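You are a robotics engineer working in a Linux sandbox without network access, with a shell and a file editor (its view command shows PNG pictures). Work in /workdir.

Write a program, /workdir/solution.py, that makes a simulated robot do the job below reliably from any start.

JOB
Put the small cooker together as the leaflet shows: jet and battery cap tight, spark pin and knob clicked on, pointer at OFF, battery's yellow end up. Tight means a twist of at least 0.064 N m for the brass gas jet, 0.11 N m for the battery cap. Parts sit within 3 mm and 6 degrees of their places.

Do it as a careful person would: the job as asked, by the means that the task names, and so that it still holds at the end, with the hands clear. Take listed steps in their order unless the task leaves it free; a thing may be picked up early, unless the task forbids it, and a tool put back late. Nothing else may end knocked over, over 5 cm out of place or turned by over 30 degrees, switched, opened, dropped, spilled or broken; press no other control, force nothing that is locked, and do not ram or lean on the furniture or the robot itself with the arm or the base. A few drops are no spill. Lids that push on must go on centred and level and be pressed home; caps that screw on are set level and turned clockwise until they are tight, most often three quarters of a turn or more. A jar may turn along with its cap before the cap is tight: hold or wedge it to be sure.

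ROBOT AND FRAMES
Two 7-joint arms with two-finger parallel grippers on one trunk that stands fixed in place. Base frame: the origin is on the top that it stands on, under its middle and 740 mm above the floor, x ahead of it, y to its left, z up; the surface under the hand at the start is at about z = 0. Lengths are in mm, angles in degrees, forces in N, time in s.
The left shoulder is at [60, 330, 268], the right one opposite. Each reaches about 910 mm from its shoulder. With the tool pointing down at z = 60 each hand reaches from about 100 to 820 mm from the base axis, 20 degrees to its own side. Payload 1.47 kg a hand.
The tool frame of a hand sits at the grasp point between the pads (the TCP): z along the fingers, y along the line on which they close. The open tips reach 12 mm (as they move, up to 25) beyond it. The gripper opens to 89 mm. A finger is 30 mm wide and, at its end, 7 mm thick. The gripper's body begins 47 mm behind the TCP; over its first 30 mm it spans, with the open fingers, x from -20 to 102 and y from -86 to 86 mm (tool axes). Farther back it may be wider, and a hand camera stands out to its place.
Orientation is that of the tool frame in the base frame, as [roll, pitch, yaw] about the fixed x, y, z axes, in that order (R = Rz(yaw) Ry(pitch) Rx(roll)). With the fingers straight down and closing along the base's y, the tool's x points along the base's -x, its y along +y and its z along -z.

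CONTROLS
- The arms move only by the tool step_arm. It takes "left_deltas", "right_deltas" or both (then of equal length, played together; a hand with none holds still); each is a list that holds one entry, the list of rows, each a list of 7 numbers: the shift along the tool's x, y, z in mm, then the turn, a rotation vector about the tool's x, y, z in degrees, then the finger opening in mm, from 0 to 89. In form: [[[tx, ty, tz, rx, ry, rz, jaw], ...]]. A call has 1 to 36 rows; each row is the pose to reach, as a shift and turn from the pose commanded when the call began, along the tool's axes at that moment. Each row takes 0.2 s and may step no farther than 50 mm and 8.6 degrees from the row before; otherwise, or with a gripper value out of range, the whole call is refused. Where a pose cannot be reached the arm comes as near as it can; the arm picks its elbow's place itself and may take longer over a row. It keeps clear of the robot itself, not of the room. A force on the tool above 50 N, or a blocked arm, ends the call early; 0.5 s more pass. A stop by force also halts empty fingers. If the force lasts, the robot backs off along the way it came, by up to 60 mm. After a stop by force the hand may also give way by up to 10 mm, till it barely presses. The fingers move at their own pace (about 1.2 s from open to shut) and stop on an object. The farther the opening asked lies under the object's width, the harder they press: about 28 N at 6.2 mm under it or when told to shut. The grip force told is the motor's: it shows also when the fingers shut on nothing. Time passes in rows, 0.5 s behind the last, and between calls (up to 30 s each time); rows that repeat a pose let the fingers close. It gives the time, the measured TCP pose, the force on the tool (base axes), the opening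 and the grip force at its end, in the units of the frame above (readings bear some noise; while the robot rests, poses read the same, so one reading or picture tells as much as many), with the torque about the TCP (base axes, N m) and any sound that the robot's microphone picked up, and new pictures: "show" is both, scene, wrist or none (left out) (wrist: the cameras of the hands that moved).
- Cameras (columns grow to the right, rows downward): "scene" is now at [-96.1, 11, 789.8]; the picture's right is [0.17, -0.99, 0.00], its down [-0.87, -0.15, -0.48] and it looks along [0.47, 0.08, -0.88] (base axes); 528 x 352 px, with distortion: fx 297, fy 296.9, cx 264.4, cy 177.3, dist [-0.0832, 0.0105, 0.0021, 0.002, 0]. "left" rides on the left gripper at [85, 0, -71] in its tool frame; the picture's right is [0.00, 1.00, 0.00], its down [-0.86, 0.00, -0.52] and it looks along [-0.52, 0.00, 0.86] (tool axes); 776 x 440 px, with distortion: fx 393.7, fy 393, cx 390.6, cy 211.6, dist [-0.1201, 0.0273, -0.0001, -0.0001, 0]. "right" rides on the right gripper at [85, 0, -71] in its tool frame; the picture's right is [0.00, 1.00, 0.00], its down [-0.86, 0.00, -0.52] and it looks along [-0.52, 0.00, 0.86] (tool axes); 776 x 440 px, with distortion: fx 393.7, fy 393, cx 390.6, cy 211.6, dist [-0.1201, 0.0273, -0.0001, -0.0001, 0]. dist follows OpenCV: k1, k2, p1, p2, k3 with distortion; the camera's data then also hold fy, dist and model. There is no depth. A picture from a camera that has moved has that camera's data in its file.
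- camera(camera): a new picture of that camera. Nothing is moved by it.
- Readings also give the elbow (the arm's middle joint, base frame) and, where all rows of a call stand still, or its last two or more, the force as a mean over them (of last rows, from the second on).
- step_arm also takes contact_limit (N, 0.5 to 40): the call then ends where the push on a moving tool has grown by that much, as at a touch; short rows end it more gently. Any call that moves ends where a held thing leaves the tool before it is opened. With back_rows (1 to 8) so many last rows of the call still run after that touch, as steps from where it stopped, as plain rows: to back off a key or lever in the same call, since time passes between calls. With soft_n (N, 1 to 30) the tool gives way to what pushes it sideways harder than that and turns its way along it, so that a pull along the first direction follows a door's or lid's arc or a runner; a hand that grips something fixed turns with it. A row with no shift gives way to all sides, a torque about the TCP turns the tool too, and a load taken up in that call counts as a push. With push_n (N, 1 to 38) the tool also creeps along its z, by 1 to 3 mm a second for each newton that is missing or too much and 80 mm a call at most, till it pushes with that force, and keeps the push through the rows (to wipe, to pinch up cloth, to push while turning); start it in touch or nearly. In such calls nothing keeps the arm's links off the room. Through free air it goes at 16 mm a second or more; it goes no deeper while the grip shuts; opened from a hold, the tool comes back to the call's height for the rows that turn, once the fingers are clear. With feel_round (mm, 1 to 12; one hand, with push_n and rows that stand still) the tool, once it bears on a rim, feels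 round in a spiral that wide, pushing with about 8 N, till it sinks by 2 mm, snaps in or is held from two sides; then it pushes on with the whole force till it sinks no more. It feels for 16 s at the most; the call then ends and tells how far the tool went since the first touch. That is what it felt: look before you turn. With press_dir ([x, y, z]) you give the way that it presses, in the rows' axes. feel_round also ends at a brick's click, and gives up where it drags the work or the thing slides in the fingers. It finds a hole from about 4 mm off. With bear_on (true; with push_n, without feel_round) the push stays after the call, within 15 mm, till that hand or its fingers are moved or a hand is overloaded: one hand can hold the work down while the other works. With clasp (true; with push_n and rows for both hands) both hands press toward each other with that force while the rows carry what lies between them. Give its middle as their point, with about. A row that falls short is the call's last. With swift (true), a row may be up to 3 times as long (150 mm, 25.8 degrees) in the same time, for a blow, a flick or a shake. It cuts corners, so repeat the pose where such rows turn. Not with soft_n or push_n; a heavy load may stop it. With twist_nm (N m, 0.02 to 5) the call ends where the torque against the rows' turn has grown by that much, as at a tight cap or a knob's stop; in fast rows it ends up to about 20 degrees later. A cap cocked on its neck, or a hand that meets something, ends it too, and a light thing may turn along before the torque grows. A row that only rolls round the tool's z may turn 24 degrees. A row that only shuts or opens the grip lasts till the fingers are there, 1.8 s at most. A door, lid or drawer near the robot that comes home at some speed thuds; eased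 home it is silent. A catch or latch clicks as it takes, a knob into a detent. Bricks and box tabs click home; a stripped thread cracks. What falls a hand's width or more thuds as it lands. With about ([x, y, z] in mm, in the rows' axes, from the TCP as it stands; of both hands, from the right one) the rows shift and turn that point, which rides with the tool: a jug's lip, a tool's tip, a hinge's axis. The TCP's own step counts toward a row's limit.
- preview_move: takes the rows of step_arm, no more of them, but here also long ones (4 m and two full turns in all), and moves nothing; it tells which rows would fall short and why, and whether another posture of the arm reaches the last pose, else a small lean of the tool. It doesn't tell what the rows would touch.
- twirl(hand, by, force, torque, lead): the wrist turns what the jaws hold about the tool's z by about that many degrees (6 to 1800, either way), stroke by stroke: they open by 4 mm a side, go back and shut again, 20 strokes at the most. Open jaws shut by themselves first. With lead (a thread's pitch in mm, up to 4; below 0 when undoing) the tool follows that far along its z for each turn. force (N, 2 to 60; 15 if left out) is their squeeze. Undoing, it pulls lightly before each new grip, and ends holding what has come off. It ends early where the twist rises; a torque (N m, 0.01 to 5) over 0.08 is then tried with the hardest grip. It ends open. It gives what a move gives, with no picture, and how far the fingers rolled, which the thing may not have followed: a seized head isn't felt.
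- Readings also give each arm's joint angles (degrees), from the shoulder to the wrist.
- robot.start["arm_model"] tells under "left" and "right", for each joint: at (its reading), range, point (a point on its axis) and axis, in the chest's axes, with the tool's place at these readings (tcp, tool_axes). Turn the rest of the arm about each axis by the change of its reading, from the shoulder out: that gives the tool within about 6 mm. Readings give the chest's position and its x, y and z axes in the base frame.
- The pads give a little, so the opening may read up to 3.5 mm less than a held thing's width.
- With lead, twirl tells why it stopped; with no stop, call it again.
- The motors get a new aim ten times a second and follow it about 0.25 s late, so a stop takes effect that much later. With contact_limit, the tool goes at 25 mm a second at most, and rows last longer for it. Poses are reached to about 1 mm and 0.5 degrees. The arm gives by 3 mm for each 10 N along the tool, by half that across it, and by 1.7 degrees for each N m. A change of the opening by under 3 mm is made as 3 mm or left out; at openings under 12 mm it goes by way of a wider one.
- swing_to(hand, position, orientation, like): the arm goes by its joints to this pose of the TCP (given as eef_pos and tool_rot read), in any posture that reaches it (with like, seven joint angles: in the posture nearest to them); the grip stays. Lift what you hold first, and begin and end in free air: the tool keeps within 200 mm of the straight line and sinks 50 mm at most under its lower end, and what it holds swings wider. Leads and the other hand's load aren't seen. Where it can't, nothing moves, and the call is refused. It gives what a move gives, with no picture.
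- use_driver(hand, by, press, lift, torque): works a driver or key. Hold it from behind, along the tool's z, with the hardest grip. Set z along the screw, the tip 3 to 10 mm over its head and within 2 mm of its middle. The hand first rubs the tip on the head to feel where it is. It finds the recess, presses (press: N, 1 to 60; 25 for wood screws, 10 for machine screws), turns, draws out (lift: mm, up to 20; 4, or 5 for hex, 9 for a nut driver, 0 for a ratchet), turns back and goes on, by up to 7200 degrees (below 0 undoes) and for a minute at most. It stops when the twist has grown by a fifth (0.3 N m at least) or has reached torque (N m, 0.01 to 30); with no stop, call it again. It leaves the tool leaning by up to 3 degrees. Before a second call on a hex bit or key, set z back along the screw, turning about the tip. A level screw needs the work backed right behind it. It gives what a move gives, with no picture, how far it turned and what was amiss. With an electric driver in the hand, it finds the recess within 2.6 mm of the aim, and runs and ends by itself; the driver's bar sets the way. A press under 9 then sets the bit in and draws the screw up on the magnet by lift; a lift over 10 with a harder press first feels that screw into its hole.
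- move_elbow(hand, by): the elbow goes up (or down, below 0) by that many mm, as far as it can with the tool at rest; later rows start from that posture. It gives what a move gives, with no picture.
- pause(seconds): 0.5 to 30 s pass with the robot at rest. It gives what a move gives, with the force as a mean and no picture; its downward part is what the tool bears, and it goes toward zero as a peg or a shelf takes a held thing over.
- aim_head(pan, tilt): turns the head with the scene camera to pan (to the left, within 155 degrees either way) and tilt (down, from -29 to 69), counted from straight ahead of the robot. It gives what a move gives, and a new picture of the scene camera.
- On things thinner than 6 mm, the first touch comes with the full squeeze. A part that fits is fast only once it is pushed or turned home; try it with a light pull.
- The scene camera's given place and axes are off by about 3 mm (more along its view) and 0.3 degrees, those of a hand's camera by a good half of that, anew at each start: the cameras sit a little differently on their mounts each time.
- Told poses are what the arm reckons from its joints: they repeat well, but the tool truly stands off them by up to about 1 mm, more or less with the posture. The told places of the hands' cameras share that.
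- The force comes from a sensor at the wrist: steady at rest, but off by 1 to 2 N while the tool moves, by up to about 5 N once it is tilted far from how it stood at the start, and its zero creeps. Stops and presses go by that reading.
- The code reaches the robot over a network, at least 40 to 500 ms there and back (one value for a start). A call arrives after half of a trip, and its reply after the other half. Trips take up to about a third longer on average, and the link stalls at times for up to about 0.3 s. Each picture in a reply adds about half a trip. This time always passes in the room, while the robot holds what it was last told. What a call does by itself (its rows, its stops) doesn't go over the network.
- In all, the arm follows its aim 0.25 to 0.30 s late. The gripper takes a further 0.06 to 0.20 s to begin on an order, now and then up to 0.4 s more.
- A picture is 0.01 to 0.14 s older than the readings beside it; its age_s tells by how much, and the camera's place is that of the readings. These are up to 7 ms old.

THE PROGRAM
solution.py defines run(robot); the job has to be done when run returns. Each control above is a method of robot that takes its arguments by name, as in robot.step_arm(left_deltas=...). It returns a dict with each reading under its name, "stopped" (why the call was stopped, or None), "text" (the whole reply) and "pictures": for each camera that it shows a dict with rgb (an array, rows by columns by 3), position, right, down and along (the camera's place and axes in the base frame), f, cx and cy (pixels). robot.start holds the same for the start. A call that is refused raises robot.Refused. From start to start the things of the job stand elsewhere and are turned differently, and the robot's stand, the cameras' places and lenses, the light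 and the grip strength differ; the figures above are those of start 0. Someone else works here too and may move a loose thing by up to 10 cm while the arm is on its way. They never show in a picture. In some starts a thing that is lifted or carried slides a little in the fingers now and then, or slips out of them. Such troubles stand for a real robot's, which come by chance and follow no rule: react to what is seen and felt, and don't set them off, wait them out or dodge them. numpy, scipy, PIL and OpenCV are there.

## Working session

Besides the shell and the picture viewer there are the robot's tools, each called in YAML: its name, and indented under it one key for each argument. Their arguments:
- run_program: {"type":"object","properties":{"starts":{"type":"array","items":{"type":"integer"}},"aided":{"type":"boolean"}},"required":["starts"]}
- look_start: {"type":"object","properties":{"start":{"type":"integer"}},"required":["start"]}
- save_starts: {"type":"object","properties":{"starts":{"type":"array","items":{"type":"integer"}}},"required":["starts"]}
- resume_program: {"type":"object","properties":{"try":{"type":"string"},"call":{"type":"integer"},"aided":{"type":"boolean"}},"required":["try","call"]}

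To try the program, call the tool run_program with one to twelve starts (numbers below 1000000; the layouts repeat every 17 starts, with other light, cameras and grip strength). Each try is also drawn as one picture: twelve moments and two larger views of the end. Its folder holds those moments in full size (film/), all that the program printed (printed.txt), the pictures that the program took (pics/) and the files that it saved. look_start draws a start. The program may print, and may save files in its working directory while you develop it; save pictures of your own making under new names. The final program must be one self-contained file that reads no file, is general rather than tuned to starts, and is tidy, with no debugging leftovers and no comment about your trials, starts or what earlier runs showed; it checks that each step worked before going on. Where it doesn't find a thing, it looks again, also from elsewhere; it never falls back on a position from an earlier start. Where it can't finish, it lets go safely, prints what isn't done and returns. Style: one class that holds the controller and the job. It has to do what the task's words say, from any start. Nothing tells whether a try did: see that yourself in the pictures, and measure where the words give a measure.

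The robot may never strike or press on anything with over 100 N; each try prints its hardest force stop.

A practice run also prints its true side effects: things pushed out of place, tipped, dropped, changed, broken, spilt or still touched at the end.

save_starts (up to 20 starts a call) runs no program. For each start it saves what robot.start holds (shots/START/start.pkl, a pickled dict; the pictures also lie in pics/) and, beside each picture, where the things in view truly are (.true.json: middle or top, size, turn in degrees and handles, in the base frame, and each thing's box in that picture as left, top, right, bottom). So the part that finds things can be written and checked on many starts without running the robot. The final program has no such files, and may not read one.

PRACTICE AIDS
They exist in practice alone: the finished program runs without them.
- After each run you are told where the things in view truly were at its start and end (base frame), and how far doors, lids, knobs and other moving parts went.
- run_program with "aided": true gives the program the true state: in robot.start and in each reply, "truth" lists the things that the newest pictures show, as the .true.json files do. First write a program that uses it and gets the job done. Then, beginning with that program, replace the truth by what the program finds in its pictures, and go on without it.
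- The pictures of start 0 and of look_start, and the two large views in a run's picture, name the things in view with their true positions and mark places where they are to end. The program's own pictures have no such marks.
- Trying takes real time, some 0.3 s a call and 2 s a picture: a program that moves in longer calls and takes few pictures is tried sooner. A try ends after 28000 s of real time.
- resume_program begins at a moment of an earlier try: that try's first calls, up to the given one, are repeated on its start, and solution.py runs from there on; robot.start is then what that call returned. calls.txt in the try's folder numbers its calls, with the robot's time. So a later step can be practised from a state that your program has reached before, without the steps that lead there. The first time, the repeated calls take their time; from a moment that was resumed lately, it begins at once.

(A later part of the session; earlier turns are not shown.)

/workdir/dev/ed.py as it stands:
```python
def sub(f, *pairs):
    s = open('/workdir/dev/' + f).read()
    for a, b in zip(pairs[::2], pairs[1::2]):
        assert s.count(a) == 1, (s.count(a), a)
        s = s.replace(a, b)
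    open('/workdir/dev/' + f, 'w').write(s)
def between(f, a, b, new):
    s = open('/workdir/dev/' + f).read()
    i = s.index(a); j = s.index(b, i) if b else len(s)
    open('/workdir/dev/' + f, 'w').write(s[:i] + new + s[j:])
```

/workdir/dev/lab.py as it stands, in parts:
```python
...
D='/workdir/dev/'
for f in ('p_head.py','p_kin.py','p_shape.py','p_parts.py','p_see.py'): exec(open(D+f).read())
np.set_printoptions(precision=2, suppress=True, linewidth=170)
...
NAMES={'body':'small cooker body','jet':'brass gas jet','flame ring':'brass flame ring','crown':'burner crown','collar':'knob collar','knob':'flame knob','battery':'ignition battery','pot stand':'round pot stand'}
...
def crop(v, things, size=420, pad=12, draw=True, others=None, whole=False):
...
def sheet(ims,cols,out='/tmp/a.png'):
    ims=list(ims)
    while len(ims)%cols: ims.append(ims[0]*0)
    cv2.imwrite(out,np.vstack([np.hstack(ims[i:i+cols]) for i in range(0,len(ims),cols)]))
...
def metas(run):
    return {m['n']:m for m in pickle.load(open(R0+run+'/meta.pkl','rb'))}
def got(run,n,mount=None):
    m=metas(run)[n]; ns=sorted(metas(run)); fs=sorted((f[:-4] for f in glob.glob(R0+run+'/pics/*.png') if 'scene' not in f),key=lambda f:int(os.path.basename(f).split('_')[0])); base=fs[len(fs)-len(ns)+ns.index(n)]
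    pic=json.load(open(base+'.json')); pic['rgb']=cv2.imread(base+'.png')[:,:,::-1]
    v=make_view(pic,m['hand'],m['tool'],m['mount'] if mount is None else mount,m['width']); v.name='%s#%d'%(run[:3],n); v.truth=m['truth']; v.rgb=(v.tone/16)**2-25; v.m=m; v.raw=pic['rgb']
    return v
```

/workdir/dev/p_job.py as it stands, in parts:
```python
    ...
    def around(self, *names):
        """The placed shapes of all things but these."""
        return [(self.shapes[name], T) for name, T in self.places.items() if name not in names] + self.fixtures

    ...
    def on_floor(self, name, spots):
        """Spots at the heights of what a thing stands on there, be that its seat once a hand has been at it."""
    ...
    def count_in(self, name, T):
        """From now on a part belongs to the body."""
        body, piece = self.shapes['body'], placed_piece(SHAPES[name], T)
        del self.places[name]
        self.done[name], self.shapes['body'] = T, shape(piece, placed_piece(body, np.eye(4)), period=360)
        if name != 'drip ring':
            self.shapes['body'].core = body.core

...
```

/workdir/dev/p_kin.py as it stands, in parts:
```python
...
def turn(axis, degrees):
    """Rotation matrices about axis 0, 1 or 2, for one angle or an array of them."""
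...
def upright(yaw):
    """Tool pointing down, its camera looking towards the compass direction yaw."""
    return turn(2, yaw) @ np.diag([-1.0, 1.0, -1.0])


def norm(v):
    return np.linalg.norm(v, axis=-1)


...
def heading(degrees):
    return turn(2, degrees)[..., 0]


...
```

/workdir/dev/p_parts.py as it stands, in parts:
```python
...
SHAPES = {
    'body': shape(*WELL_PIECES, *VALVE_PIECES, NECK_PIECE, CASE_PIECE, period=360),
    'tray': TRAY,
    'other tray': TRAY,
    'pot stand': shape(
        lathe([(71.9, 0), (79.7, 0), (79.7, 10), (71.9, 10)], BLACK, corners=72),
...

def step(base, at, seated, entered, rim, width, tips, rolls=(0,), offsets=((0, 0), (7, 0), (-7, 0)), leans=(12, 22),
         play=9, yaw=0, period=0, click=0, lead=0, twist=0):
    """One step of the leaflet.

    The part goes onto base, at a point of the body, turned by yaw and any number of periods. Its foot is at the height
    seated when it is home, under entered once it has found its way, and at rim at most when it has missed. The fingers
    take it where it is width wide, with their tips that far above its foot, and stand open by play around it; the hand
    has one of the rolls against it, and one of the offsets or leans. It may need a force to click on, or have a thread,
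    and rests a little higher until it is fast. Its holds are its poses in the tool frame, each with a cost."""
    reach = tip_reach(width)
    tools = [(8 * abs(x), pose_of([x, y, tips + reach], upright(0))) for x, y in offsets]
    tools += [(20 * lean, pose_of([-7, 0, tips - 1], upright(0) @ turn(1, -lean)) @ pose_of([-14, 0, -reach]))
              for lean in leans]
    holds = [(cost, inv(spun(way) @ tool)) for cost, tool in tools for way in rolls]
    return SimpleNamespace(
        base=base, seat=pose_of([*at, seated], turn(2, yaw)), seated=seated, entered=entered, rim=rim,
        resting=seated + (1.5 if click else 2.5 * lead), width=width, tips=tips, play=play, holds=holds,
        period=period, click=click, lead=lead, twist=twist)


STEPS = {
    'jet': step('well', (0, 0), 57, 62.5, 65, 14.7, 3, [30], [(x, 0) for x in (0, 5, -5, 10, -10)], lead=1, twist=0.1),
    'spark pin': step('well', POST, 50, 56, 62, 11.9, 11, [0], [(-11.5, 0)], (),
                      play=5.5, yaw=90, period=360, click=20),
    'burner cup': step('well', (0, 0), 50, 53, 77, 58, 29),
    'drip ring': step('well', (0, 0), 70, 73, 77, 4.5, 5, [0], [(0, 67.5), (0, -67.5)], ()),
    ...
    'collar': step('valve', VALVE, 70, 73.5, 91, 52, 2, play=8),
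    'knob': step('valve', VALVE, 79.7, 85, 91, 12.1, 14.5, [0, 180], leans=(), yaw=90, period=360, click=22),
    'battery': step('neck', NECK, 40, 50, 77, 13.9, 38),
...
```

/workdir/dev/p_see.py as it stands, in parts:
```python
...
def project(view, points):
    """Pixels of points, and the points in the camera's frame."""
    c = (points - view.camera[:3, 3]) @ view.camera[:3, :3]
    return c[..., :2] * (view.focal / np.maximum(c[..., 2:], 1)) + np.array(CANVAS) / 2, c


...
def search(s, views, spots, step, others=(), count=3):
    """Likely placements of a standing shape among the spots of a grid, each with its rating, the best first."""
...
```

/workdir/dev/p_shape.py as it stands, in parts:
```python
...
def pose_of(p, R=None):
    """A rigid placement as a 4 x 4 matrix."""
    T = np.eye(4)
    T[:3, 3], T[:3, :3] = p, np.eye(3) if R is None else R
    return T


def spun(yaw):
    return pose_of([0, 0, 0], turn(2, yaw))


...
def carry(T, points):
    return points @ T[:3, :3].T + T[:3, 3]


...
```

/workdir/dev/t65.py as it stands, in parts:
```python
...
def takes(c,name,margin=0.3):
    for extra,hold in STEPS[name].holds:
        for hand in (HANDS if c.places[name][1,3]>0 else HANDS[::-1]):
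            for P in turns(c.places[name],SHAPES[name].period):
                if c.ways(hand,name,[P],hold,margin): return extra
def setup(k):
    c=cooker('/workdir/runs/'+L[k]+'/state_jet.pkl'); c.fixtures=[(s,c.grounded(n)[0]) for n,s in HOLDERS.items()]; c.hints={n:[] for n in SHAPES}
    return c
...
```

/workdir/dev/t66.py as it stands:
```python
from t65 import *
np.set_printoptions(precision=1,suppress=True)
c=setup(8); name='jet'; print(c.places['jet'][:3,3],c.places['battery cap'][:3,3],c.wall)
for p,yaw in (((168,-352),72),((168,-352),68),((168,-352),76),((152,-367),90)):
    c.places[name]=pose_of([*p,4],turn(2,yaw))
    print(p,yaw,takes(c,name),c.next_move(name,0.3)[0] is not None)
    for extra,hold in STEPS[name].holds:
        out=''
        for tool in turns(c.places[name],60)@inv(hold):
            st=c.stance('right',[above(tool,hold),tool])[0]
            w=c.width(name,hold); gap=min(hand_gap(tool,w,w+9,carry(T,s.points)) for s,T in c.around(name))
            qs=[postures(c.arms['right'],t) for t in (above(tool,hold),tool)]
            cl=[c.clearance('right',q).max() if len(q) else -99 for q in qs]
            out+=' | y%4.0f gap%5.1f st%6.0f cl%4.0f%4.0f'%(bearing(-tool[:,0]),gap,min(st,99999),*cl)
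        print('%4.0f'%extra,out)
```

```bash
cd /workdir/runs; python3 - <<'EOF'
import glob,re
n=0
for f in sorted(glob.glob('0[3-6]*/log.txt')):
    t=open(f).read()
    if any(k in t for k in ('  DROP','  FALL','TOPPLE','FLIPPED','PERCH')): continue
    n+=1; step=''; L=t.split('\n')
    for i,l in enumerate(L):
        if l.startswith('STEP'): step=l.split(' call')[0][5:]
        m=re.search(r'STOP (.*)',l)
        if m and ('left' in m.group(1) or 'slip' in m.group(1) or 'held' in m.group(1) or 'lost' in m.group(1)):
            nxt=[x for x in L[i:i+60] if x.startswith('  see '+step)][:1]
            print(f[:-8],step,'|',re.sub(r' F .*','',l.strip()),'|',m.group(1)[:50],'|',nxt[0][6+len(step):110] if nxt else '')
print(n)
EOF
```

```text
033_start12 crown | #269 t564 l step_ [196.3 324.4  53.6] yaw165 tilt0 | e held thing left the tool; the commanded pose is  |  0.91 True [196.9 324.4   3.3] yaw0.0 tilt0.0 err [ 0.9  0.4 -0.7] yaw-0.0 truetilt 0 [277, 280]
034_start10 flame ring | #347 t629 l step_ [ 87.5 158.4 138. ] yaw90 tilt22 | e held thing left the tool; the commanded pose is  |  0.06 False [ 86.1 159.5 138. ] yaw-89.8 tilt158.0 err [ 45.1 -10.8 138. ] yaw0.0 truetilt 0 [
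034_start6 burner cup | #174 t355 l step_ [ 61.5 485.  159. ] yaw-90 tilt0 | e held thing left the tool; the commanded pose is  |  0.14 False [ 61.6 485.1 159. ] yaw90.0 tilt179.9 err [ 39.7   2.1 181. ] yaw0.0 truetilt 68 [
038_start104 pot stand | #377 t788 l step_ [411.5 367.1 171.6] yaw145 tilt0 | e held thing left the tool; the commanded pose is  |  0.17 False [379.3 386.2   2.7] yaw11.6 tilt0.0 err [-9.7  2.2 -1.3] yaw2.6 truetilt 0 [382]
038_start111 flame ring | #212 t436 l step_ [105.8 496.6  52.2] yaw-90 tilt0 | e held thing left the tool; the commanded pose is  |  0.85 True [105.6 496.2   0. ] yaw-90.0 tilt0.0 err [ 0.6 -0.8  0. ] yaw-0.0 truetilt 0 [217]
038_start118 drip ring | #200 t424 r swing [ 347.3 -275.   169.4] yaw-120 tilt0 | e held thing left the tool; the commanded pose is  |  0.06 False [ 406.2 -308.7    4. ] yaw-119.8 tilt0.0 err [ 68.2 -24.7   0. ] yaw0.0 truetilt 4 
040_start120 drip ring | #209 t438 l step_ [332.9 -91.5 169. ] yaw-180 tilt0 | e held thing left the tool; the commanded pose is  |  0.06 False [ 333.2 -158.9    4. ] yaw-179.9 tilt0.0 err [ -5.8 -56.9  -0. ] yaw0.0 truetilt 5 
040_start127 pot stand | #427 t788 l step_ [375.8 380.5 184.7] yaw-135 tilt0 | e held thing left the tool; the commanded pose is  |  0.23 False [353.1 357.2   3.1] yaw86.1 tilt0.0 err [-7.9 -3.8 -0.9] yaw-2.9 truetilt 0 [430]
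050_start261 pot stand | #366 t715 l step_ [429.8 457.5 164.4] yaw135 tilt0 | e held thing left the tool; the commanded pose is  |  0.55 True [402.6 488.    4.1] yaw0.2 tilt0.0 err [-0.4 -0.   0.1] yaw0.2 truetilt 0 [371]
050_start265 crown | #216 t443 r step_ [251.9 107.1 155.7] yaw98 tilt0 | e held thing left the tool; the commanded pose is  |  0.07 False [252.3 106.6   4. ] yaw22.8 tilt0.0 LYING [221.0, 117.0, 17.0] yaw -101.0 tilt 162 [221
052_start3421 crown | #249 t518 l step_ [269.5 312.  132.7] yaw-168 tilt12 | e held thing left the tool; the commanded pose is  |  0.05 False [271.3 312.3   4. ] yaw-92.5 tilt0.0 LYING [273.0, 363.0, 13.0] yaw 56.0 tilt 180 [254]
052_start3421 crown | #337 t666 r step_ [ 379.7 -179.9   53.3] yaw-18 tilt0 | e held thing left the tool; the commanded pose is  |  0.89 True [ 379.  -179.7    4. ] yaw-92.5 tilt0.0 err [-0.   0.3  0. ] yaw0.0 truetilt 0 [342]
060_start325 drip ring | #198 t430 r step_ [ 384.6 -309.    65.2] yaw33 tilt0 | e held thing left the tool; the commanded pose is  |  0.81 True [ 348.4 -253.5    3.9] yaw-11.7 tilt0.0 err [ 0.4  0.5 -0.1] yaw0.0 truetilt 0 [203]
82
```

```bash
cd /workdir/dev; cat > /tmp/e.py <<'EOF'
import sys; sys.path.insert(0,'/workdir/dev')
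from ed import sub
sub('p_parts.py',"""def step(base, at, seated, entered, rim, width, tips, rolls=(0,), offsets=((0, 0), (7, 0), (-7, 0)), leans=(12, 22),
         play=9, yaw=0, period=0, click=0, lead=0, twist=0):""","""def step(base, at, seated, entered, rim, width, tips, rolls=(0,), offsets=((0, 0), (7, 0), (-7, 0)), backs=(7,),
         play=9, yaw=0, period=0, click=0, lead=0, twist=0):""",
"""has one of the rolls against it, and one of the offsets or leans. It may need a force to click on, or have a thread,
    and rests a little higher until it is fast. Its holds are its poses in the tool frame, each with a cost.""",
"""has one of the rolls against it, and one of the offsets, or it leans with the tips' low corners at one of the backs.
    It may need a force to click on, or have a thread, and rests a little higher until it is fast. Its holds are its
    poses in the tool frame, each with a cost.""",
"""    tools += [(20 * lean, pose_of([-7, 0, tips - 1], upright(0) @ turn(1, -lean)) @ pose_of([-14, 0, -reach]))
              for lean in leans]
""","""    tools += [(20 * lean + 60 * (back - 7),
               pose_of([-back, 0, tips - 1], upright(0) @ turn(1, -lean)) @ pose_of([-14, 0, -reach]))
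              for back in backs for lean in (12, 22)]
""",
"""14.7, 3, [30], [(x, 0) for x in (0, 5, -5, 10, -10)], lead=1, twist=0.1),""","""14.7, 3, [30], [(x, 0) for x in (0, 5, -5, 10, -10)], (7, 15),
                lead=1, twist=0.1),""",
"[0, 180], leans=(),","[0, 180], backs=(),")
EOF
python3 /tmp/e.py; ./mk final; cat > t67.py <<'EOF'
from t65 import *
def one(a):
    k,name=a; c=setup(k); rng=np.random.default_rng(1); out=[]
    for n,st in STEPS.items():
        if n==name: break
        c.count_in(n,st.seat)
    T0=c.places[name]; pts=np.vstack([carry(P,e.points) for e,P in c.around(name)]); tree=cKDTree(pts[:,:2]); r=norm(SHAPES[name].points[:,:2]).max()
    while len(out)<150:
        T=pose_of(rng.uniform(45,100)*heading(rng.uniform(0,360)))@T0@spun(rng.uniform(-12,12)); p=T[:3,3]
        if tree.query(p[:2])[0]<r+12 or c.on_floor(name,p[None])[0,2]!=4: continue
        c.places[name]=T; out.append((takes(c,name),p))
    return '%s %d: none %d far %d %s'%(name,k,sum(o[0] is None for o in out),sum((o[0] or 0)>500 for o in out),' '.join('(%.0f,%.0f)'%tuple(o[1][:2]) for o in out if o[0] is None))
for t in Pool(2).map(one,[(k,n) for k in (1,8,12) for n in ('jet','knob','battery cap','collar')]): print(t)
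EOF
python3 t67.py; python3 t66.py | grep -A9 "^(168, -352) 72" | cut -c1-230
```

```text
jet 1: none 1 far 1 (165,-249)
knob 1: none 0 far 0 
battery cap 1: none 0 far 0 
collar 1: none 0 far 0 
jet 8: none 0 far 2 
knob 8: none 21 far 0 (163,-300) (177,-314) (162,-323) (161,-285) (170,-309) (174,-276) (173,-295) (166,-324) (170,-333) (169,-300) (173,-286) (168,-297) (182,-341) (181,-348) (171,-327) (167,-345) (163,-330) (173,-313) (176,-344) (177,-339) (162,-339)
battery cap 8: none 0 far 0 
collar 8: none 0 far 0 
jet 12: none 1 far 2 (180,-292)
knob 12: none 0 far 0 
battery cap 12: none 0 far 0 
collar 12: none 0 far 0 
(168, -352) 72 920 True
   0  | y 102 gap 10.5 st 17317 cl -42 -35 | y 162 gap -1.8 st 13285 cl -20  -6 | y-138 gap -1.5 st 15812 cl -34 -26 | y -78 gap 10.5 st 17317 cl -42 -35 | y -18 gap -1.8 st 22605 cl -64 -59 | y  42 gap -1.5 st 16097 cl -34 -26
  40  | y 102 gap 10.5 st 17909 cl -44 -38 | y 162 gap  0.0 st 13949 cl -25 -11 | y-138 gap -3.0 st 16540 cl -38 -30 | y -78 gap  8.8 st 16708 cl -39 -31 | y -18 gap -3.0 st 21599 cl -61 -54 | y  42 gap  1.7 st 15828 cl -30 -22
  40  | y 102 gap  8.8 st 16708 cl -39 -31 | y 162 gap -3.0 st 12686 cl -15  -1 | y-138 gap  1.7 st 15115 cl -30 -22 | y -78 gap 10.5 st 17909 cl -44 -38 | y -18 gap  0.0 st 23573 cl -67 -63 | y  42 gap -3.0 st 16540 cl -38 -30
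  80  | y 102 gap 10.5 st 18472 cl -47 -41 | y 162 gap  2.0 st 14679 cl -30 -16 | y-138 gap -3.8 st 17290 cl -42 -35 | y -78 gap  3.8 st 16091 cl -36 -28 | y -18 gap -3.0 st 20586 cl -57 -50 | y  42 gap  4.7 st 15125 cl -26 -17
  80  | y 102 gap  3.8 st 16091 cl -36 -28 | y 162 gap -3.0 st  6810 cl -10   4 | y-138 gap  4.7 st 14449 cl -26 -17 | y -78 gap 10.5 st 18472 cl -47 -41 | y -18 gap  2.0 st 24464 cl -69 -67 | y  42 gap -3.8 st 17290 cl -42 -35
 240  | y 102 gap 10.4 st 14243 cl -14 -27 | y 162 gap -1.3 st   702 cl  21   7 | y-138 gap  0.2 st 12744 cl  -1 -16 | y -78 gap  6.3 st 19551 cl -56 -41 | y -18 gap -0.1 st 99999 cl -65 -99 | y  42 gap  0.0 st 19486 cl -60 -35
 440  | y 102 gap 11.2 st  8559 cl  21 -16 | y 162 gap -2.5 st   236 cl  64  23 | y-138 gap  2.0 st  6153 cl  37  -3 | y -78 gap  6.7 st 19124 cl -46 -48 | y -18 gap  2.9 st 99999 cl -95 -99 | y  42 gap -2.0 st 21179 cl -64 -47
 720  | y 102 gap  8.9 st 13380 cl  -8 -21 | y 162 gap -3.1 st   534 cl  29  15 | y-138 gap  2.0 st  6672 cl   6  -9 | y -78 gap  7.8 st 19961 cl -56 -45 | y -18 gap  1.3 st 99999 cl -67 -99 | y  42 gap -3.7 st 20498 cl -63 -42
 920  | y 102 gap  4.6 st  8086 cl  29  -9 | y 162 gap -3.6 st   154 cl  72  31 | y-138 gap  4.0 st   462 cl  45   4 | y -78 gap  6.7 st 18891 cl -41 -50 | y -18 gap  4.8 st 99999 cl-100 -99 | y  42 gap -4.2 st 21404 cl -61 -52
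```

```bash
cd /workdir/dev; TOP="{'fall':1,'burner cup':0,'drip ring':0,'flame ring':0,'crown':0,'pot stand':0}" ./mk; tail -3 ../solution.py; grep -n "^TOPPLE" ../solution.py
```

```text
    except Exception: log(traceback.format_exc()); print(traceback.format_exc()[-600:])
    print('done', len(c.done), 'calls', c.robot.n, 'elbow gap %.0f fold %.0f' % (c.robot.elbow - c.wall, c.robot.fold), 'real %.0f' % (time.time() - T0))
RESUME=''; STOP_AT=''
1769:TOPPLE = {'fall':1,'burner cup':0,'drip ring':0,'flame ring':0,'crown':0,'pot stand':0}
```

run_program:
  starts: [340,342,343,345,346,348,349,350,351,353,354,356]
  aided: true

```text
start 340: the program ran to its end; ended at 582 s after 359 calls; force stops 0; side effects: gs drip was dropped, not set down; gs head was dropped, not set down; gs cup was dropped, not set down; gs support was dropped, not set down; picture: runs/062_start340/film.png
truly, at the start (base frame, mm): small cooker body middle [281.0, 83.0, 45.0], turned -87.0 degrees; burner cup middle [224.0, 508.0, 25.0], turned -26.0 degrees; drip ring middle [380.0, -249.0, 10.0], turned -102.0 degrees; brass flame ring middle [222.0, 401.0, 14.0], turned 79.0 degrees; burner crown middle [238.0, 327.0, 13.0], turned -92.0 degrees; round pot stand middle [386.0, 403.0, 29.0], turned -92.0 degrees; knob collar middle [223.0, -148.0, 9.0], turned -176.0 degrees; ignition battery middle [400.0, -371.0, 29.0], turned -102.0 degrees; brass gas jet middle [263.0, -341.0, 14.0], turned 78.0 degrees; spark pin middle [332.0, -356.0, 26.0], turned 78.0 degrees; flame knob middle [235.0, -258.0, 18.0], turned -52.0 degrees; battery cap middle [200.0, -328.0, 17.0], turned 78.0 degrees; fittings tray middle [320.0, -267.0, 9.0], turned -102.0 degrees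; leaflet middle [621.0, 71.0, 133.0], turned -87.0 degrees; burner tray middle [341.0, 405.0, 7.0], turned -92.0 degrees
truly, at the end (base frame, mm): small cooker body middle [281.0, 83.0, 45.0], turned -87.0 degrees; burner cup middle [279.0, 140.0, 71.0], turned -157.0 degrees; drip ring middle [279.0, 139.0, 76.0], turned -59.0 degrees; brass flame ring middle [279.0, 140.0, 94.0], turned 118.0 degrees; burner crown middle [278.0, 140.0, 105.0], turned -130.0 degrees; round pot stand middle [278.0, 140.0, 95.0], turned -177.0 degrees; knob collar middle [223.0, -148.0, 9.0], turned -176.0 degrees; ignition battery middle [400.0, -371.0, 29.0], turned -102.0 degrees; brass gas jet middle [263.0, -341.0, 14.0], turned 78.0 degrees; spark pin middle [332.0, -356.0, 26.0], turned 78.0 degrees; flame knob middle [235.0, -258.0, 18.0], turned -52.0 degrees; battery cap middle [200.0, -327.0, 17.0], turned 78.0 degrees; burner tray middle [341.0, 405.0, 7.0], turned -92.0 degrees; fittings tray middle [320.0, -266.0, 9.0], turned -102.0 degrees
burner cup tries 3 felt 0
drip ring tries 2 felt 0
flame ring tries 2 felt 0
crown tries 2 felt 0
pot stand tries 2 felt 0
done 5 calls 359 elbow gap 201 fold 176 real 812

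start 342: the program ran to its end; ended at 1248 s after 717 calls; force stops 0; side effects: none; picture: runs/062_start342/film.png
truly, at the start (base frame, mm): small cooker body middle [303.0, 30.0, 45.0], turned -12.0 degrees; burner cup middle [146.0, 473.0, 21.0], turned 136.0 degrees; drip ring middle [408.0, -260.0, 10.0], turned -90.0 degrees; brass flame ring middle [235.0, 361.0, 14.0], turned -80.0 degrees; burner crown middle [248.0, 288.0, 13.0], turned -80.0 degrees; round pot stand middle [376.0, 393.0, 29.0], turned -80.0 degrees; knob collar middle [232.0, -213.0, 9.0], turned 165.0 degrees; ignition battery middle [453.0, -375.0, 29.0], turned -90.0 degrees; brass gas jet middle [313.0, -375.0, 14.0], turned 90.0 degrees; spark pin middle [383.0, -375.0, 26.0], turned 90.0 degrees; flame knob middle [238.0, -297.0, 18.0], turned -106.0 degrees; battery cap middle [248.0, -375.0, 17.0], turned 90.0 degrees; leaflet middle [627.0, 59.0, 133.0], turned -91.0 degrees; fittings tray middle [353.0, -290.0, 9.0], turned -90.0 degrees; burner tray middle [332.0, 386.0, 7.0], turned -80.0 degrees
truly, at the end (base frame, mm): small cooker body middle [303.0, 30.0, 45.0], turned -12.0 degrees; burner cup middle [246.0, 42.0, 71.0], turned -129.0 degrees; drip ring middle [245.0, 41.0, 76.0], turned -45.0 degrees; brass flame ring middle [246.0, 42.0, 94.0], turned -117.0 degrees; burner crown middle [245.0, 257.0, 18.0], turned 64.0 degrees; round pot stand middle [246.0, 41.0, 95.0], turned -102.0 degrees; knob collar middle [232.0, -213.0, 9.0], turned 165.0 degrees; ignition battery middle [453.0, -375.0, 29.0], turned -90.0 degrees; brass gas jet middle [313.0, -375.0, 14.0], turned 90.0 degrees; spark pin middle [383.0, -375.0, 26.0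], turned 90.0 degrees; flame knob middle [238.0, -297.0, 18.0], turned -106.0 degrees; battery cap middle [248.0, -375.0, 17.0], turned 90.0 degrees; burner tray middle [332.0, 386.0, 7.0], turned -80.0 degrees; fittings tray middle [353.0, -290.0, 9.0], turned -90.0 degrees
burner cup tries 2 felt 0
drip ring tries 2 felt 0
slid flame ring [-3.1  0.4  1. ] 0
slid flame ring [-2.   0.3  4.4] 2
flame ring tries 2 felt 0
wayup crown True 157
wayup crown True 157
FAILED the crown is not to be found
crown tries 10 felt 0
slid pot stand [0.7 0.5 7.4] 3
pot stand tries 2 felt 0
done 5 calls 717 elbow gap 243 fold 174 real 1395

start 343: the program ran to its end; ended at 1240 s after 671 calls; force stops 0; side effects: none; picture: runs/062_start343/film.png
truly, at the start (base frame, mm): small cooker body middle [285.0, -123.0, 45.0], turned -93.0 degrees; burner cup middle [132.0, 210.0, 21.0], turned 166.0 degrees; drip ring middle [385.0, -427.0, 10.0], turned -96.0 degrees; brass flame ring middle [218.0, 339.0, 12.0], turned 40.0 degrees; burner crown middle [253.0, 108.0, 13.0], turned -90.0 degrees; round pot stand middle [398.0, 190.0, 29.0], turned -90.0 degrees; knob collar middle [250.0, -372.0, 9.0], turned -96.0 degrees; ignition battery middle [419.0, -546.0, 29.0], turned -96.0 degrees; brass gas jet middle [279.0, -533.0, 14.0], turned 84.0 degrees; spark pin middle [349.0, -540.0, 26.0], turned 84.0 degrees; flame knob middle [242.0, -454.0, 18.0], turned -46.0 degrees; battery cap middle [215.0, -527.0, 17.0], turned 84.0 degrees; leaflet middle [616.0, -114.0, 133.0], turned -90.0 degrees; burner tray middle [353.0, 190.0, 7.0], turned -90.0 degrees
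truly, at the end (base frame, mm): small cooker body middle [285.0, -123.0, 45.0], turned -93.0 degrees; burner cup middle [289.0, -66.0, 71.0], turned -118.0 degrees; drip ring middle [289.0, -66.0, 76.0], turned -46.0 degrees; brass flame ring middle [224.0, 324.0, 19.0], turned 33.0 degrees; burner crown middle [288.0, -67.0, 86.0], turned -125.0 degrees; round pot stand middle [335.0, 97.0, 64.0], turned -83.0 degrees; knob collar middle [250.0, -372.0, 9.0], turned -96.0 degrees; ignition battery middle [419.0, -546.0, 29.0], turned -96.0 degrees; brass gas jet middle [279.0, -533.0, 14.0], turned 84.0 degrees; spark pin middle [349.0, -540.0, 26.0], turned 84.0 degrees; flame knob middle [242.0, -454.0, 18.0], turned -46.0 degrees; battery cap middle [214.0, -527.0, 17.0], turned 84.0 degrees; fittings tray middle [327.0, -452.0, 9.0], turned -96.0 degrees; burner tray middle [353.0, 190.0, 7.0], turned -90.0 degrees; leaflet middle [616.0, -114.0, 133.0], turned -90.0 degrees
burner cup tries 2 felt 0
drip ring tries 2 felt 0
FAILED the flame ring is not to be found
flame ring tries 2 felt 0
FAILED the crown is not to be found
crown tries 2 felt 0
FAILED the pot stand is not to be found
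done 5 calls 671 elbow gap 297 fold 174 real 1328

start 345: the program ran to its end; ended at 537 s after 327 calls; force stops 0; side effects: none; picture: runs/062_start345/film.png
truly, at the start (base frame, mm): small cooker body middle [312.0, 97.0, 45.0], turned -15.0 degrees; burner cup middle [124.0, 553.0, 21.0], turned -43.0 degrees; drip ring middle [387.0, -180.0, 10.0], turned -85.0 degrees; brass flame ring middle [253.0, 432.0, 14.0], turned -90.0 degrees; burner crown middle [253.0, 358.0, 13.0], turned -90.0 degrees; round pot stand middle [398.0, 440.0, 29.0], turned -90.0 degrees; knob collar middle [222.0, -142.0, 9.0], turned 87.0 degrees; ignition battery middle [442.0, -291.0, 29.0], turned -85.0 degrees; brass gas jet middle [302.0, -303.0, 14.0], turned 95.0 degrees; spark pin middle [372.0, -297.0, 26.0], turned 95.0 degrees; flame knob middle [254.0, -255.0, 18.0], turned 13.0 degrees; battery cap middle [238.0, -309.0, 17.0], turned 95.0 degrees; fittings tray middle [335.0, -215.0, 9.0], turned -85.0 degrees; leaflet middle [628.0, 145.0, 133.0], turned -91.0 degrees; burner tray middle [353.0, 440.0, 7.0], turned -90.0 degrees
truly, at the end (base frame, mm): small cooker body middle [312.0, 97.0, 45.0], turned -15.0 degrees; burner cup middle [257.0, 112.0, 71.0], turned -62.0 degrees; drip ring middle [257.0, 112.0, 76.0], turned -55.0 degrees; brass flame ring middle [256.0, 112.0, 94.0], turned -165.0 degrees; burner crown middle [256.0, 112.0, 105.0], turned -89.0 degrees; round pot stand middle [257.0, 112.0, 95.0], turned -105.0 degrees; knob collar middle [222.0, -142.0, 9.0], turned 87.0 degrees; ignition battery middle [442.0, -291.0, 29.0], turned -85.0 degrees; brass gas jet middle [302.0, -303.0, 14.0], turned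 95.0 degrees; spark pin middle [372.0, -297.0, 26.0], turned 95.0 degrees; flame knob middle [254.0, -255.0, 18.0], turned 13.0 degrees; battery cap middle [238.0, -309.0, 17.0], turned 95.0 degrees; burner tray middle [353.0, 440.0, 7.0], turned -90.0 degrees; fittings tray middle [335.0, -215.0, 9.0], turned -85.0 degrees; leaflet middle [628.0, 145.0, 133.0], turned -91.0 degrees
burner cup tries 3 felt 0
drip ring tries 3 felt 0
flame ring tries 2 felt 0
crown tries 2 felt 0
pot stand tries 2 felt 0
done 5 calls 327 elbow gap 161 fold 178 real 729

start 346: the program ran to its end; ended at 675 s after 353 calls; force stops 0; side effects: none; picture: runs/062_start346/film.png
truly, at the start (base frame, mm): small cooker body middle [262.0, 134.0, 45.0], turned -170.0 degrees; burner cup middle [62.0, 485.0, 21.0], turned -150.0 degrees; drip ring middle [408.0, -110.0, 10.0], turned -90.0 degrees; brass flame ring middle [253.0, 482.0, 14.0], turned -90.0 degrees; round pot stand middle [398.0, 490.0, 29.0], turned -90.0 degrees; knob collar middle [242.0, -74.0, 9.0], turned -1.0 degrees; ignition battery middle [453.0, -225.0, 29.0], turned -90.0 degrees; brass gas jet middle [313.0, -225.0, 14.0], turned 90.0 degrees; spark pin middle [383.0, -225.0, 26.0], turned 90.0 degrees; flame knob middle [283.0, -152.0, 18.0], turned 39.0 degrees; battery cap middle [248.0, -225.0, 17.0], turned 90.0 degrees; burner tray middle [353.0, 490.0, 7.0], turned -90.0 degrees; leaflet middle [618.0, 185.0, 133.0], turned -90.0 degrees; fittings tray middle [353.0, -140.0, 9.0], turned -90.0 degrees
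truly, at the end (base frame, mm): small cooker body middle [262.0, 134.0, 45.0], turned -170.0 degrees; burner cup middle [319.0, 144.0, 71.0], turned -83.0 degrees; drip ring middle [318.0, 144.0, 76.0], turned -60.0 degrees; brass flame ring middle [319.0, 144.0, 94.0], turned -134.0 degrees; burner crown middle [319.0, 145.0, 105.0], turned -128.0 degrees; round pot stand middle [318.0, 144.0, 95.0], turned -170.0 degrees; knob collar middle [242.0, -74.0, 9.0], turned -1.0 degrees; ignition battery middle [453.0, -225.0, 29.0], turned -90.0 degrees; brass gas jet middle [313.0, -225.0, 14.0], turned 90.0 degrees; spark pin middle [383.0, -225.0, 26.0], turned 90.0 degrees; flame knob middle [283.0, -152.0, 18.0], turned 39.0 degrees; battery cap middle [248.0, -225.0, 17.0], turned 90.0 degrees; burner tray middle [353.0, 490.0, 7.0], turned -90.0 degrees; fittings tray middle [353.0, -140.0, 9.0], turned -90.0 degrees; leaflet middle [618.0, 185.0, 133.0], turned -90.0 degrees
burner cup tries 3 felt 0
drip ring tries 2 felt 0
flame ring tries 2 felt 0
crown tries 2 felt 0
pot stand tries 2 felt 0
done 5 calls 353 elbow gap 134 fold 179 real 821

start 348: the program ran to its end; ended at 786 s after 522 calls; force stops 0; side effects: none; picture: runs/062_start348/film.png
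truly, at the start (base frame, mm): small cooker body middle [215.0, 16.0, 45.0], turned -86.0 degrees; drip ring middle [332.0, -280.0, 10.0], turned -89.0 degrees; brass flame ring middle [180.0, 342.0, 14.0], turned 150.0 degrees; burner crown middle [200.0, 265.0, 13.0], turned -90.0 degrees; round pot stand middle [344.0, 348.0, 29.0], turned -90.0 degrees; knob collar middle [192.0, -240.0, 9.0], turned -89.0 degrees; ignition battery middle [379.0, -395.0, 29.0], turned -89.0 degrees; brass gas jet middle [239.0, -396.0, 14.0], turned 91.0 degrees; spark pin middle [309.0, -396.0, 26.0], turned 91.0 degrees; flame knob middle [223.0, -306.0, 18.0], turned 100.0 degrees; battery cap middle [174.0, -397.0, 17.0], turned 91.0 degrees; leaflet middle [570.0, -36.0, 133.0], turned -88.0 degrees; fittings tray middle [278.0, -311.0, 9.0], turned -89.0 degrees; burner tray middle [299.0, 348.0, 7.0], turned -90.0 degrees
truly, at the end (base frame, mm): small cooker body middle [215.0, 16.0, 45.0], turned -86.0 degrees; burner cup middle [211.0, 74.0, 71.0], turned 161.0 degrees; drip ring middle [211.0, 74.0, 76.0], turned -89.0 degrees; brass flame ring middle [211.0, 74.0, 94.0], turned 64.0 degrees; burner crown middle [198.0, 209.0, 15.0], turned 96.0 degrees; round pot stand middle [211.0, 73.0, 95.0], turned -176.0 degrees; knob collar middle [192.0, -240.0, 9.0], turned -89.0 degrees; ignition battery middle [379.0, -395.0, 29.0], turned -89.0 degrees; brass gas jet middle [239.0, -396.0, 14.0], turned 91.0 degrees; spark pin middle [309.0, -396.0, 26.0], turned 91.0 degrees; flame knob middle [223.0, -306.0, 18.0], turned 100.0 degrees; battery cap middle [174.0, -397.0, 17.0], turned 91.0 degrees; burner tray middle [299.0, 348.0, 7.0], turned -90.0 degrees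; fittings tray middle [278.0, -311.0, 9.0], turned -89.0 degrees
burner cup tries 2 felt 0
drip ring tries 2 felt 0
slid flame ring [-4.2  0.4  2.4] 0
slid flame ring [-3.2 -0.5  2.9] 0
slid flame ring [-3.4  0.5  4.6] 4
flame ring tries 2 felt 89
FAILED the crown is not to be found
pot stand tries 2 felt 0
done 5 calls 522 elbow gap 243 fold 175 real 1017

start 349: the program ran to its end; ended at 1751 s after 922 calls; force stops 0; side effects: gs cup on the floor; picture: runs/062_start349/film.png
truly, at the start (base frame, mm): small cooker body middle [307.0, 177.0, 45.0], turned -7.0 degrees; burner cup middle [62.0, 579.0, 21.0], turned -17.0 degrees; drip ring middle [387.0, -126.0, 10.0], turned -104.0 degrees; brass flame ring middle [106.0, 497.0, 10.0], turned -90.0 degrees; round pot stand middle [398.0, 490.0, 29.0], turned -90.0 degrees; knob collar middle [244.0, -54.0, 9.0], turned -149.0 degrees; ignition battery middle [402.0, -249.0, 29.0], turned -104.0 degrees; brass gas jet middle [267.0, -215.0, 14.0], turned 76.0 degrees; spark pin middle [335.0, -232.0, 26.0], turned 76.0 degrees; flame knob middle [251.0, -136.0, 18.0], turned -54.0 degrees; battery cap middle [204.0, -199.0, 17.0], turned 76.0 degrees; burner tray middle [353.0, 490.0, 7.0], turned -90.0 degrees; leaflet middle [619.0, 225.0, 133.0], turned -90.0 degrees; fittings tray middle [326.0, -142.0, 9.0], turned -104.0 degrees
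truly, at the end (base frame, mm): small cooker body middle [307.0, 177.0, 45.0], turned -7.0 degrees; drip ring middle [251.0, 184.0, 76.0], turned 165.0 degrees; brass flame ring middle [250.0, 184.0, 60.0], turned 88.0 degrees; burner crown middle [250.0, 184.0, 73.0], turned -107.0 degrees; round pot stand middle [306.0, 361.0, 61.0], turned -83.0 degrees; knob collar middle [244.0, -54.0, 9.0], turned -149.0 degrees; ignition battery middle [402.0, -249.0, 29.0], turned -104.0 degrees; brass gas jet middle [267.0, -215.0, 14.0], turned 76.0 degrees; spark pin middle [335.0, -232.0, 26.0], turned 76.0 degrees; flame knob middle [251.0, -136.0, 18.0], turned -54.0 degrees; battery cap middle [204.0, -199.0, 17.0], turned 76.0 degrees; burner tray middle [353.0, 491.0, 7.0], turned -90.0 degrees; fittings tray middle [326.0, -142.0, 9.0], turned -104.0 degrees; leaflet middle [619.0, 225.0, 133.0], turned -90.0 degrees
FAILED the burner cup is not to be found
drip ring tries 2 felt 0
wayup flame ring True 180
FAILED the flame ring would not go into its place
flame ring tries 4 felt 0
FAILED the crown is not to be found
crown tries 3 felt 0
FAILED the pot stand is not to be found
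done 5 calls 922 elbow gap 135 fold 178 real 2369

start 350: the program ran to its end; ended at 721 s after 381 calls; force stops 0; side effects: gs head was dropped, not set down; gs cup was dropped, not set down; gs support was dropped, not set down; picture: runs/062_start350/film.png
truly, at the start (base frame, mm): small cooker body middle [308.0, -127.0, 45.0], turned 22.0 degrees; burner cup middle [253.0, 268.0, 25.0], turned -90.0 degrees; drip ring middle [372.0, -394.0, 10.0], turned 74.0 degrees; brass flame ring middle [87.0, 200.0, 10.0], turned 180.0 degrees; burner crown middle [253.0, 108.0, 13.0], turned -90.0 degrees; round pot stand middle [398.0, 190.0, 29.0], turned -90.0 degrees; knob collar middle [231.0, -370.0, 9.0], turned 102.0 degrees; ignition battery middle [448.0, -531.0, 29.0], turned -92.0 degrees; brass gas jet middle [308.0, -527.0, 14.0], turned 88.0 degrees; spark pin middle [378.0, -529.0, 26.0], turned 88.0 degrees; flame knob middle [224.0, -450.0, 18.0], turned 49.0 degrees; battery cap middle [243.0, -525.0, 17.0], turned 88.0 degrees; leaflet middle [618.0, -115.0, 133.0], turned -90.0 degrees; burner tray middle [353.0, 190.0, 7.0], turned -90.0 degrees
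truly, at the end (base frame, mm): small cooker body middle [308.0, -127.0, 45.0], turned 22.0 degrees; burner cup middle [254.0, -148.0, 71.0], turned -145.0 degrees; drip ring middle [255.0, -148.0, 76.0], turned 119.0 degrees; brass flame ring middle [255.0, -148.0, 94.0], turned 134.0 degrees; burner crown middle [255.0, -149.0, 105.0], turned -74.0 degrees; round pot stand middle [255.0, -149.0, 95.0], turned -158.0 degrees; knob collar middle [231.0, -370.0, 9.0], turned 102.0 degrees; ignition battery middle [448.0, -531.0, 29.0], turned -92.0 degrees; brass gas jet middle [308.0, -527.0, 14.0], turned 88.0 degrees; spark pin middle [378.0, -529.0, 26.0], turned 88.0 degrees; flame knob middle [224.0, -450.0, 18.0], turned 49.0 degrees; battery cap middle [243.0, -525.0, 17.0], turned 88.0 degrees; fittings tray middle [350.0, -443.0, 9.0], turned -92.0 degrees; burner tray middle [353.0, 190.0, 7.0], turned -90.0 degrees
burner cup tries 3 felt 0
slid drip ring [-0.4 -0.9  5. ] 2
drip ring tries 2 felt 0
wayup flame ring True 180
flame ring tries 4 felt 0
crown tries 2 felt 0
pot stand tries 2 felt 0
done 5 calls 381 elbow gap 340 fold 176 real 935

start 351: the program ran to its end; ended at 691 s after 456 calls; force stops 0; side effects: none; picture: runs/062_start351/film.png
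truly, at the start (base frame, mm): small cooker body middle [315.0, -132.0, 45.0], turned -89.0 degrees; burner cup middle [132.0, 184.0, 21.0], turned -163.0 degrees; drip ring middle [412.0, -417.0, 10.0], turned -103.0 degrees; brass flame ring middle [230.0, 289.0, 15.0], turned -102.0 degrees; burner crown middle [253.0, 108.0, 13.0], turned -90.0 degrees; round pot stand middle [398.0, 190.0, 29.0], turned -90.0 degrees; knob collar middle [259.0, -381.0, 9.0], turned -94.0 degrees; ignition battery middle [432.0, -551.0, 29.0], turned -94.0 degrees; brass gas jet middle [292.0, -541.0, 14.0], turned 86.0 degrees; spark pin middle [362.0, -546.0, 26.0], turned 86.0 degrees; flame knob middle [279.0, -467.0, 18.0], turned -168.0 degrees; battery cap middle [228.0, -536.0, 17.0], turned 86.0 degrees; leaflet middle [628.0, -104.0, 133.0], turned -89.0 degrees; burner tray middle [353.0, 190.0, 7.0], turned -90.0 degrees
truly, at the end (base frame, mm): small cooker body middle [315.0, -132.0, 45.0], turned -89.0 degrees; burner cup middle [314.0, -76.0, 71.0], turned -25.0 degrees; drip ring middle [314.0, -76.0, 76.0], turned -12.0 degrees; brass flame ring middle [315.0, -76.0, 94.0], turned -154.0 degrees; burner crown middle [314.0, -76.0, 105.0], turned -77.0 degrees; round pot stand middle [314.0, -76.0, 95.0], turned -90.0 degrees; knob collar middle [259.0, -381.0, 9.0], turned -94.0 degrees; ignition battery middle [432.0, -551.0, 29.0], turned -94.0 degrees; brass gas jet middle [292.0, -541.0, 14.0], turned 86.0 degrees; spark pin middle [362.0, -546.0, 26.0], turned 86.0 degrees; flame knob middle [279.0, -467.0, 18.0], turned -168.0 degrees; battery cap middle [228.0, -536.0, 17.0], turned 86.0 degrees; fittings tray middle [338.0, -459.0, 9.0], turned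 -94.0 degrees; burner tray middle [353.0, 190.0, 7.0], turned -90.0 degrees
burner cup tries 3 felt 0
drip ring tries 2 felt 0
slid flame ring [-1.2 -0.5  1.9] 3
flame ring tries 2 felt 0
crown tries 2 felt 0
pot stand tries 2 felt 0
done 5 calls 456 elbow gap 365 fold 181 real 850

start 353: the program ran to its end; ended at 1084 s after 659 calls; force stops 0; side effects: none; picture: runs/062_start353/film.png
truly, at the start (base frame, mm): small cooker body middle [237.0, -111.0, 45.0], turned 174.0 degrees; burner cup middle [202.0, 342.0, 21.0], turned -89.0 degrees; drip ring middle [403.0, -415.0, 10.0], turned -118.0 degrees; brass flame ring middle [49.0, 194.0, 10.0], turned 169.0 degrees; burner crown middle [253.0, 108.0, 13.0], turned -90.0 degrees; round pot stand middle [398.0, 190.0, 29.0], turned -90.0 degrees; knob collar middle [262.0, -364.0, 9.0], turned 20.0 degrees; ignition battery middle [441.0, -541.0, 29.0], turned -91.0 degrees; brass gas jet middle [301.0, -538.0, 14.0], turned 89.0 degrees; spark pin middle [371.0, -540.0, 26.0], turned 89.0 degrees; flame knob middle [258.0, -462.0, 18.0], turned -41.0 degrees; battery cap middle [236.0, -536.0, 17.0], turned 89.0 degrees; leaflet middle [629.0, -113.0, 133.0], turned -89.0 degrees; burner tray middle [353.0, 190.0, 7.0], turned -90.0 degrees; fittings tray middle [344.0, -454.0, 9.0], turned -91.0 degrees
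truly, at the end (base frame, mm): small cooker body middle [237.0, -111.0, 45.0], turned 174.0 degrees; burner cup middle [295.0, -116.0, 71.0], turned -71.0 degrees; drip ring middle [295.0, -117.0, 76.0], turned -58.0 degrees; brass flame ring middle [295.0, -117.0, 94.0], turned -45.0 degrees; burner crown middle [225.0, 89.0, 13.0], turned 1.0 degrees; round pot stand middle [295.0, -117.0, 95.0], turned -96.0 degrees; knob collar middle [262.0, -364.0, 9.0], turned 20.0 degrees; ignition battery middle [441.0, -541.0, 29.0], turned -91.0 degrees; brass gas jet middle [301.0, -538.0, 14.0], turned 89.0 degrees; spark pin middle [371.0, -540.0, 26.0], turned 89.0 degrees; flame knob middle [258.0, -462.0, 18.0], turned -41.0 degrees; battery cap middle [236.0, -536.0, 17.0], turned 89.0 degrees; fittings tray middle [344.0, -454.0, 9.0], turned -91.0 degrees; burner tray middle [353.0, 190.0, 7.0], turned -90.0 degrees
burner cup tries 3 felt 0
drip ring tries 3 felt 0
wayup flame ring True 180
flame ring tries 4 felt 0
FAILED the crown is not to be found
pot stand tries 2 felt 0
done 5 calls 659 elbow gap 363 fold 176 real 1611

start 354: the program ran to its end; ended at 680 s after 391 calls; force stops 0; side effects: none; picture: runs/062_start354/film.png
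truly, at the start (base frame, mm): small cooker body middle [357.0, 166.0, 45.0], turned 97.0 degrees; burner cup middle [85.0, 641.0, 21.0], turned 64.0 degrees; drip ring middle [408.0, -126.0, 10.0], turned -90.0 degrees; brass flame ring middle [62.0, 506.0, 10.0], turned -178.0 degrees; burner crown middle [253.0, 408.0, 13.0], turned -90.0 degrees; round pot stand middle [398.0, 490.0, 29.0], turned -90.0 degrees; knob collar middle [289.0, -90.0, 9.0], turned 48.0 degrees; ignition battery middle [454.0, -241.0, 29.0], turned -90.0 degrees; brass gas jet middle [314.0, -242.0, 14.0], turned 90.0 degrees; spark pin middle [384.0, -242.0, 26.0], turned 90.0 degrees; flame knob middle [231.0, -178.0, 18.0], turned 108.0 degrees; battery cap middle [249.0, -242.0, 17.0], turned 90.0 degrees; leaflet middle [626.0, 173.0, 133.0], turned -89.0 degrees; fittings tray middle [353.0, -157.0, 9.0], turned -90.0 degrees; burner tray middle [353.0, 490.0, 7.0], turned -90.0 degrees
truly, at the end (base frame, mm): small cooker body middle [357.0, 166.0, 45.0], turned 97.0 degrees; burner cup middle [365.0, 109.0, 71.0], turned -57.0 degrees; drip ring middle [364.0, 109.0, 76.0], turned -59.0 degrees; brass flame ring middle [365.0, 109.0, 94.0], turned 104.0 degrees; burner crown middle [365.0, 109.0, 105.0], turned 81.0 degrees; round pot stand middle [364.0, 108.0, 95.0], turned -173.0 degrees; knob collar middle [289.0, -90.0, 9.0], turned 48.0 degrees; ignition battery middle [454.0, -241.0, 29.0], turned -90.0 degrees; brass gas jet middle [314.0, -242.0, 14.0], turned 90.0 degrees; spark pin middle [384.0, -242.0, 26.0], turned 90.0 degrees; flame knob middle [231.0, -178.0, 18.0], turned 108.0 degrees; battery cap middle [249.0, -242.0, 17.0], turned 90.0 degrees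; burner tray middle [353.0, 491.0, 7.0], turned -90.0 degrees; fittings tray middle [353.0, -157.0, 9.0], turned -90.0 degrees; leaflet middle [626.0, 173.0, 133.0], turned -89.0 degrees
burner cup tries 3 felt 0
drip ring tries 2 felt 0
flame ring tries 2 felt 0
wayup crown True 180
crown tries 4 felt 0
pot stand tries 2 felt 0
done 5 calls 391 elbow gap 128 fold 178 real 828

start 356: the program ran to its end; ended at 700 s after 385 calls; force stops 0; side effects: none; picture: runs/062_start356/film.png
truly, at the start (base frame, mm): small cooker body middle [274.0, -15.0, 45.0], turned -170.0 degrees; burner cup middle [221.0, 435.0, 21.0], turned 137.0 degrees; drip ring middle [406.0, -308.0, 10.0], turned -91.0 degrees; brass flame ring middle [219.0, 319.0, 14.0], turned -73.0 degrees; burner crown middle [214.0, 203.0, 13.0], turned -94.0 degrees; round pot stand middle [364.0, 275.0, 29.0], turned -94.0 degrees; knob collar middle [241.0, -243.0, 9.0], turned -73.0 degrees; ignition battery middle [449.0, -424.0, 29.0], turned -91.0 degrees; brass gas jet middle [309.0, -422.0, 14.0], turned 89.0 degrees; spark pin middle [379.0, -423.0, 26.0], turned 89.0 degrees; flame knob middle [223.0, -361.0, 18.0], turned 159.0 degrees; battery cap middle [244.0, -421.0, 17.0], turned 89.0 degrees; leaflet middle [620.0, 114.0, 133.0], turned -92.0 degrees; fittings tray middle [351.0, -337.0, 9.0], turned -91.0 degrees; burner tray middle [319.0, 278.0, 7.0], turned -94.0 degrees
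truly, at the end (base frame, mm): small cooker body middle [274.0, -15.0, 45.0], turned -170.0 degrees; burner cup middle [331.0, -4.0, 71.0], turned -135.0 degrees; drip ring middle [330.0, -4.0, 76.0], turned -44.0 degrees; brass flame ring middle [331.0, -4.0, 94.0], turned -67.0 degrees; burner crown middle [331.0, -4.0, 105.0], turned 21.0 degrees; round pot stand middle [330.0, -4.0, 95.0], turned -169.0 degrees; knob collar middle [241.0, -243.0, 9.0], turned -73.0 degrees; ignition battery middle [449.0, -424.0, 29.0], turned -91.0 degrees; brass gas jet middle [309.0, -422.0, 14.0], turned 89.0 degrees; spark pin middle [379.0, -423.0, 26.0], turned 89.0 degrees; flame knob middle [223.0, -361.0, 18.0], turned 159.0 degrees; battery cap middle [244.0, -421.0, 17.0], turned 89.0 degrees; fittings tray middle [351.0, -337.0, 9.0], turned -91.0 degrees; burner tray middle [319.0, 278.0, 7.0], turned -94.0 degrees; leaflet middle [620.0, 114.0, 133.0], turned -92.0 degrees
burner cup tries 3 felt 0
drip ring tries 2 felt 0
slid flame ring [2.6 0.2 4.1] 6
flame ring tries 2 felt 0
wayup crown True 180
crown tries 4 felt 0
pot stand tries 2 felt 0
done 5 calls 385 elbow gap 332 fold 176 real 927
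```

```bash
cd /workdir/dev; cat > t68.py <<'EOF'
from lab import *
import re
cases=[('062_start342','crown'),('062_start343','flame ring'),('062_start343','pot stand'),('062_start348','crown'),('062_start349','pot stand'),('062_start353','crown')]
ims=[]
for run,name in cases:
    M=metas(run); tn=NAMES.get(name,name); seen=[]
    for n,m in sorted(M.items()):
        t=m['truth'].get(tn)
        if t and m['cur']==name:
            key=(tuple(np.round(t['centre'],-0)),t['tilt'],t['yaw'])
            if not seen or seen[-1][0]!=key: seen.append((key,[]))
            seen[-1][1].append((norm((m['tool']@m['mount'])[:3,3]-t['centre']),n))
    print(run,name,[(list(map(int,k[0])),k[1],k[2],len(v)) for k,v in seen])
    key,v=seen[-1]; k=0
    for d,n in sorted(v):
        w=got(run,n); px=project(w,np.array([key[0]]))[0][0]
        if 60<px[0]<840 and 40<px[1]<470:
            ims.append(crop(w,[(SHAPES[name],pose_of(np.array(key[0])-SHAPES[name].middle))],size=320,pad=40,draw=False)); k+=1
            if k==2: break
sheet(ims,4)
EOF
python3 t68.py
```

```text
062_start342 crown [([249, 286, 13], 0, -80.0, 3), ([245, 257, 18], 157, 64.0, 107)]
062_start343 flame ring [([218, 339, 12], 7, 40.0, 3), ([224, 324, 19], 29, 33.0, 58)]
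062_start343 pot stand [([398, 190, 29], 0, -90.0, 3), ([335, 97, 64], 28, -83.0, 25)]
062_start348 crown [([200, 265, 13], 0, -90.0, 3), ([198, 209, 15], 151, 96.0, 33)]
062_start349 pot stand [([398, 490, 29], 0, -90.0, 3), ([306, 361, 61], 25, -83.0, 25)]
062_start353 crown [([253, 108, 13], 0, -90.0, 3), ([225, 89, 13], 180, 1.0, 35)]
```

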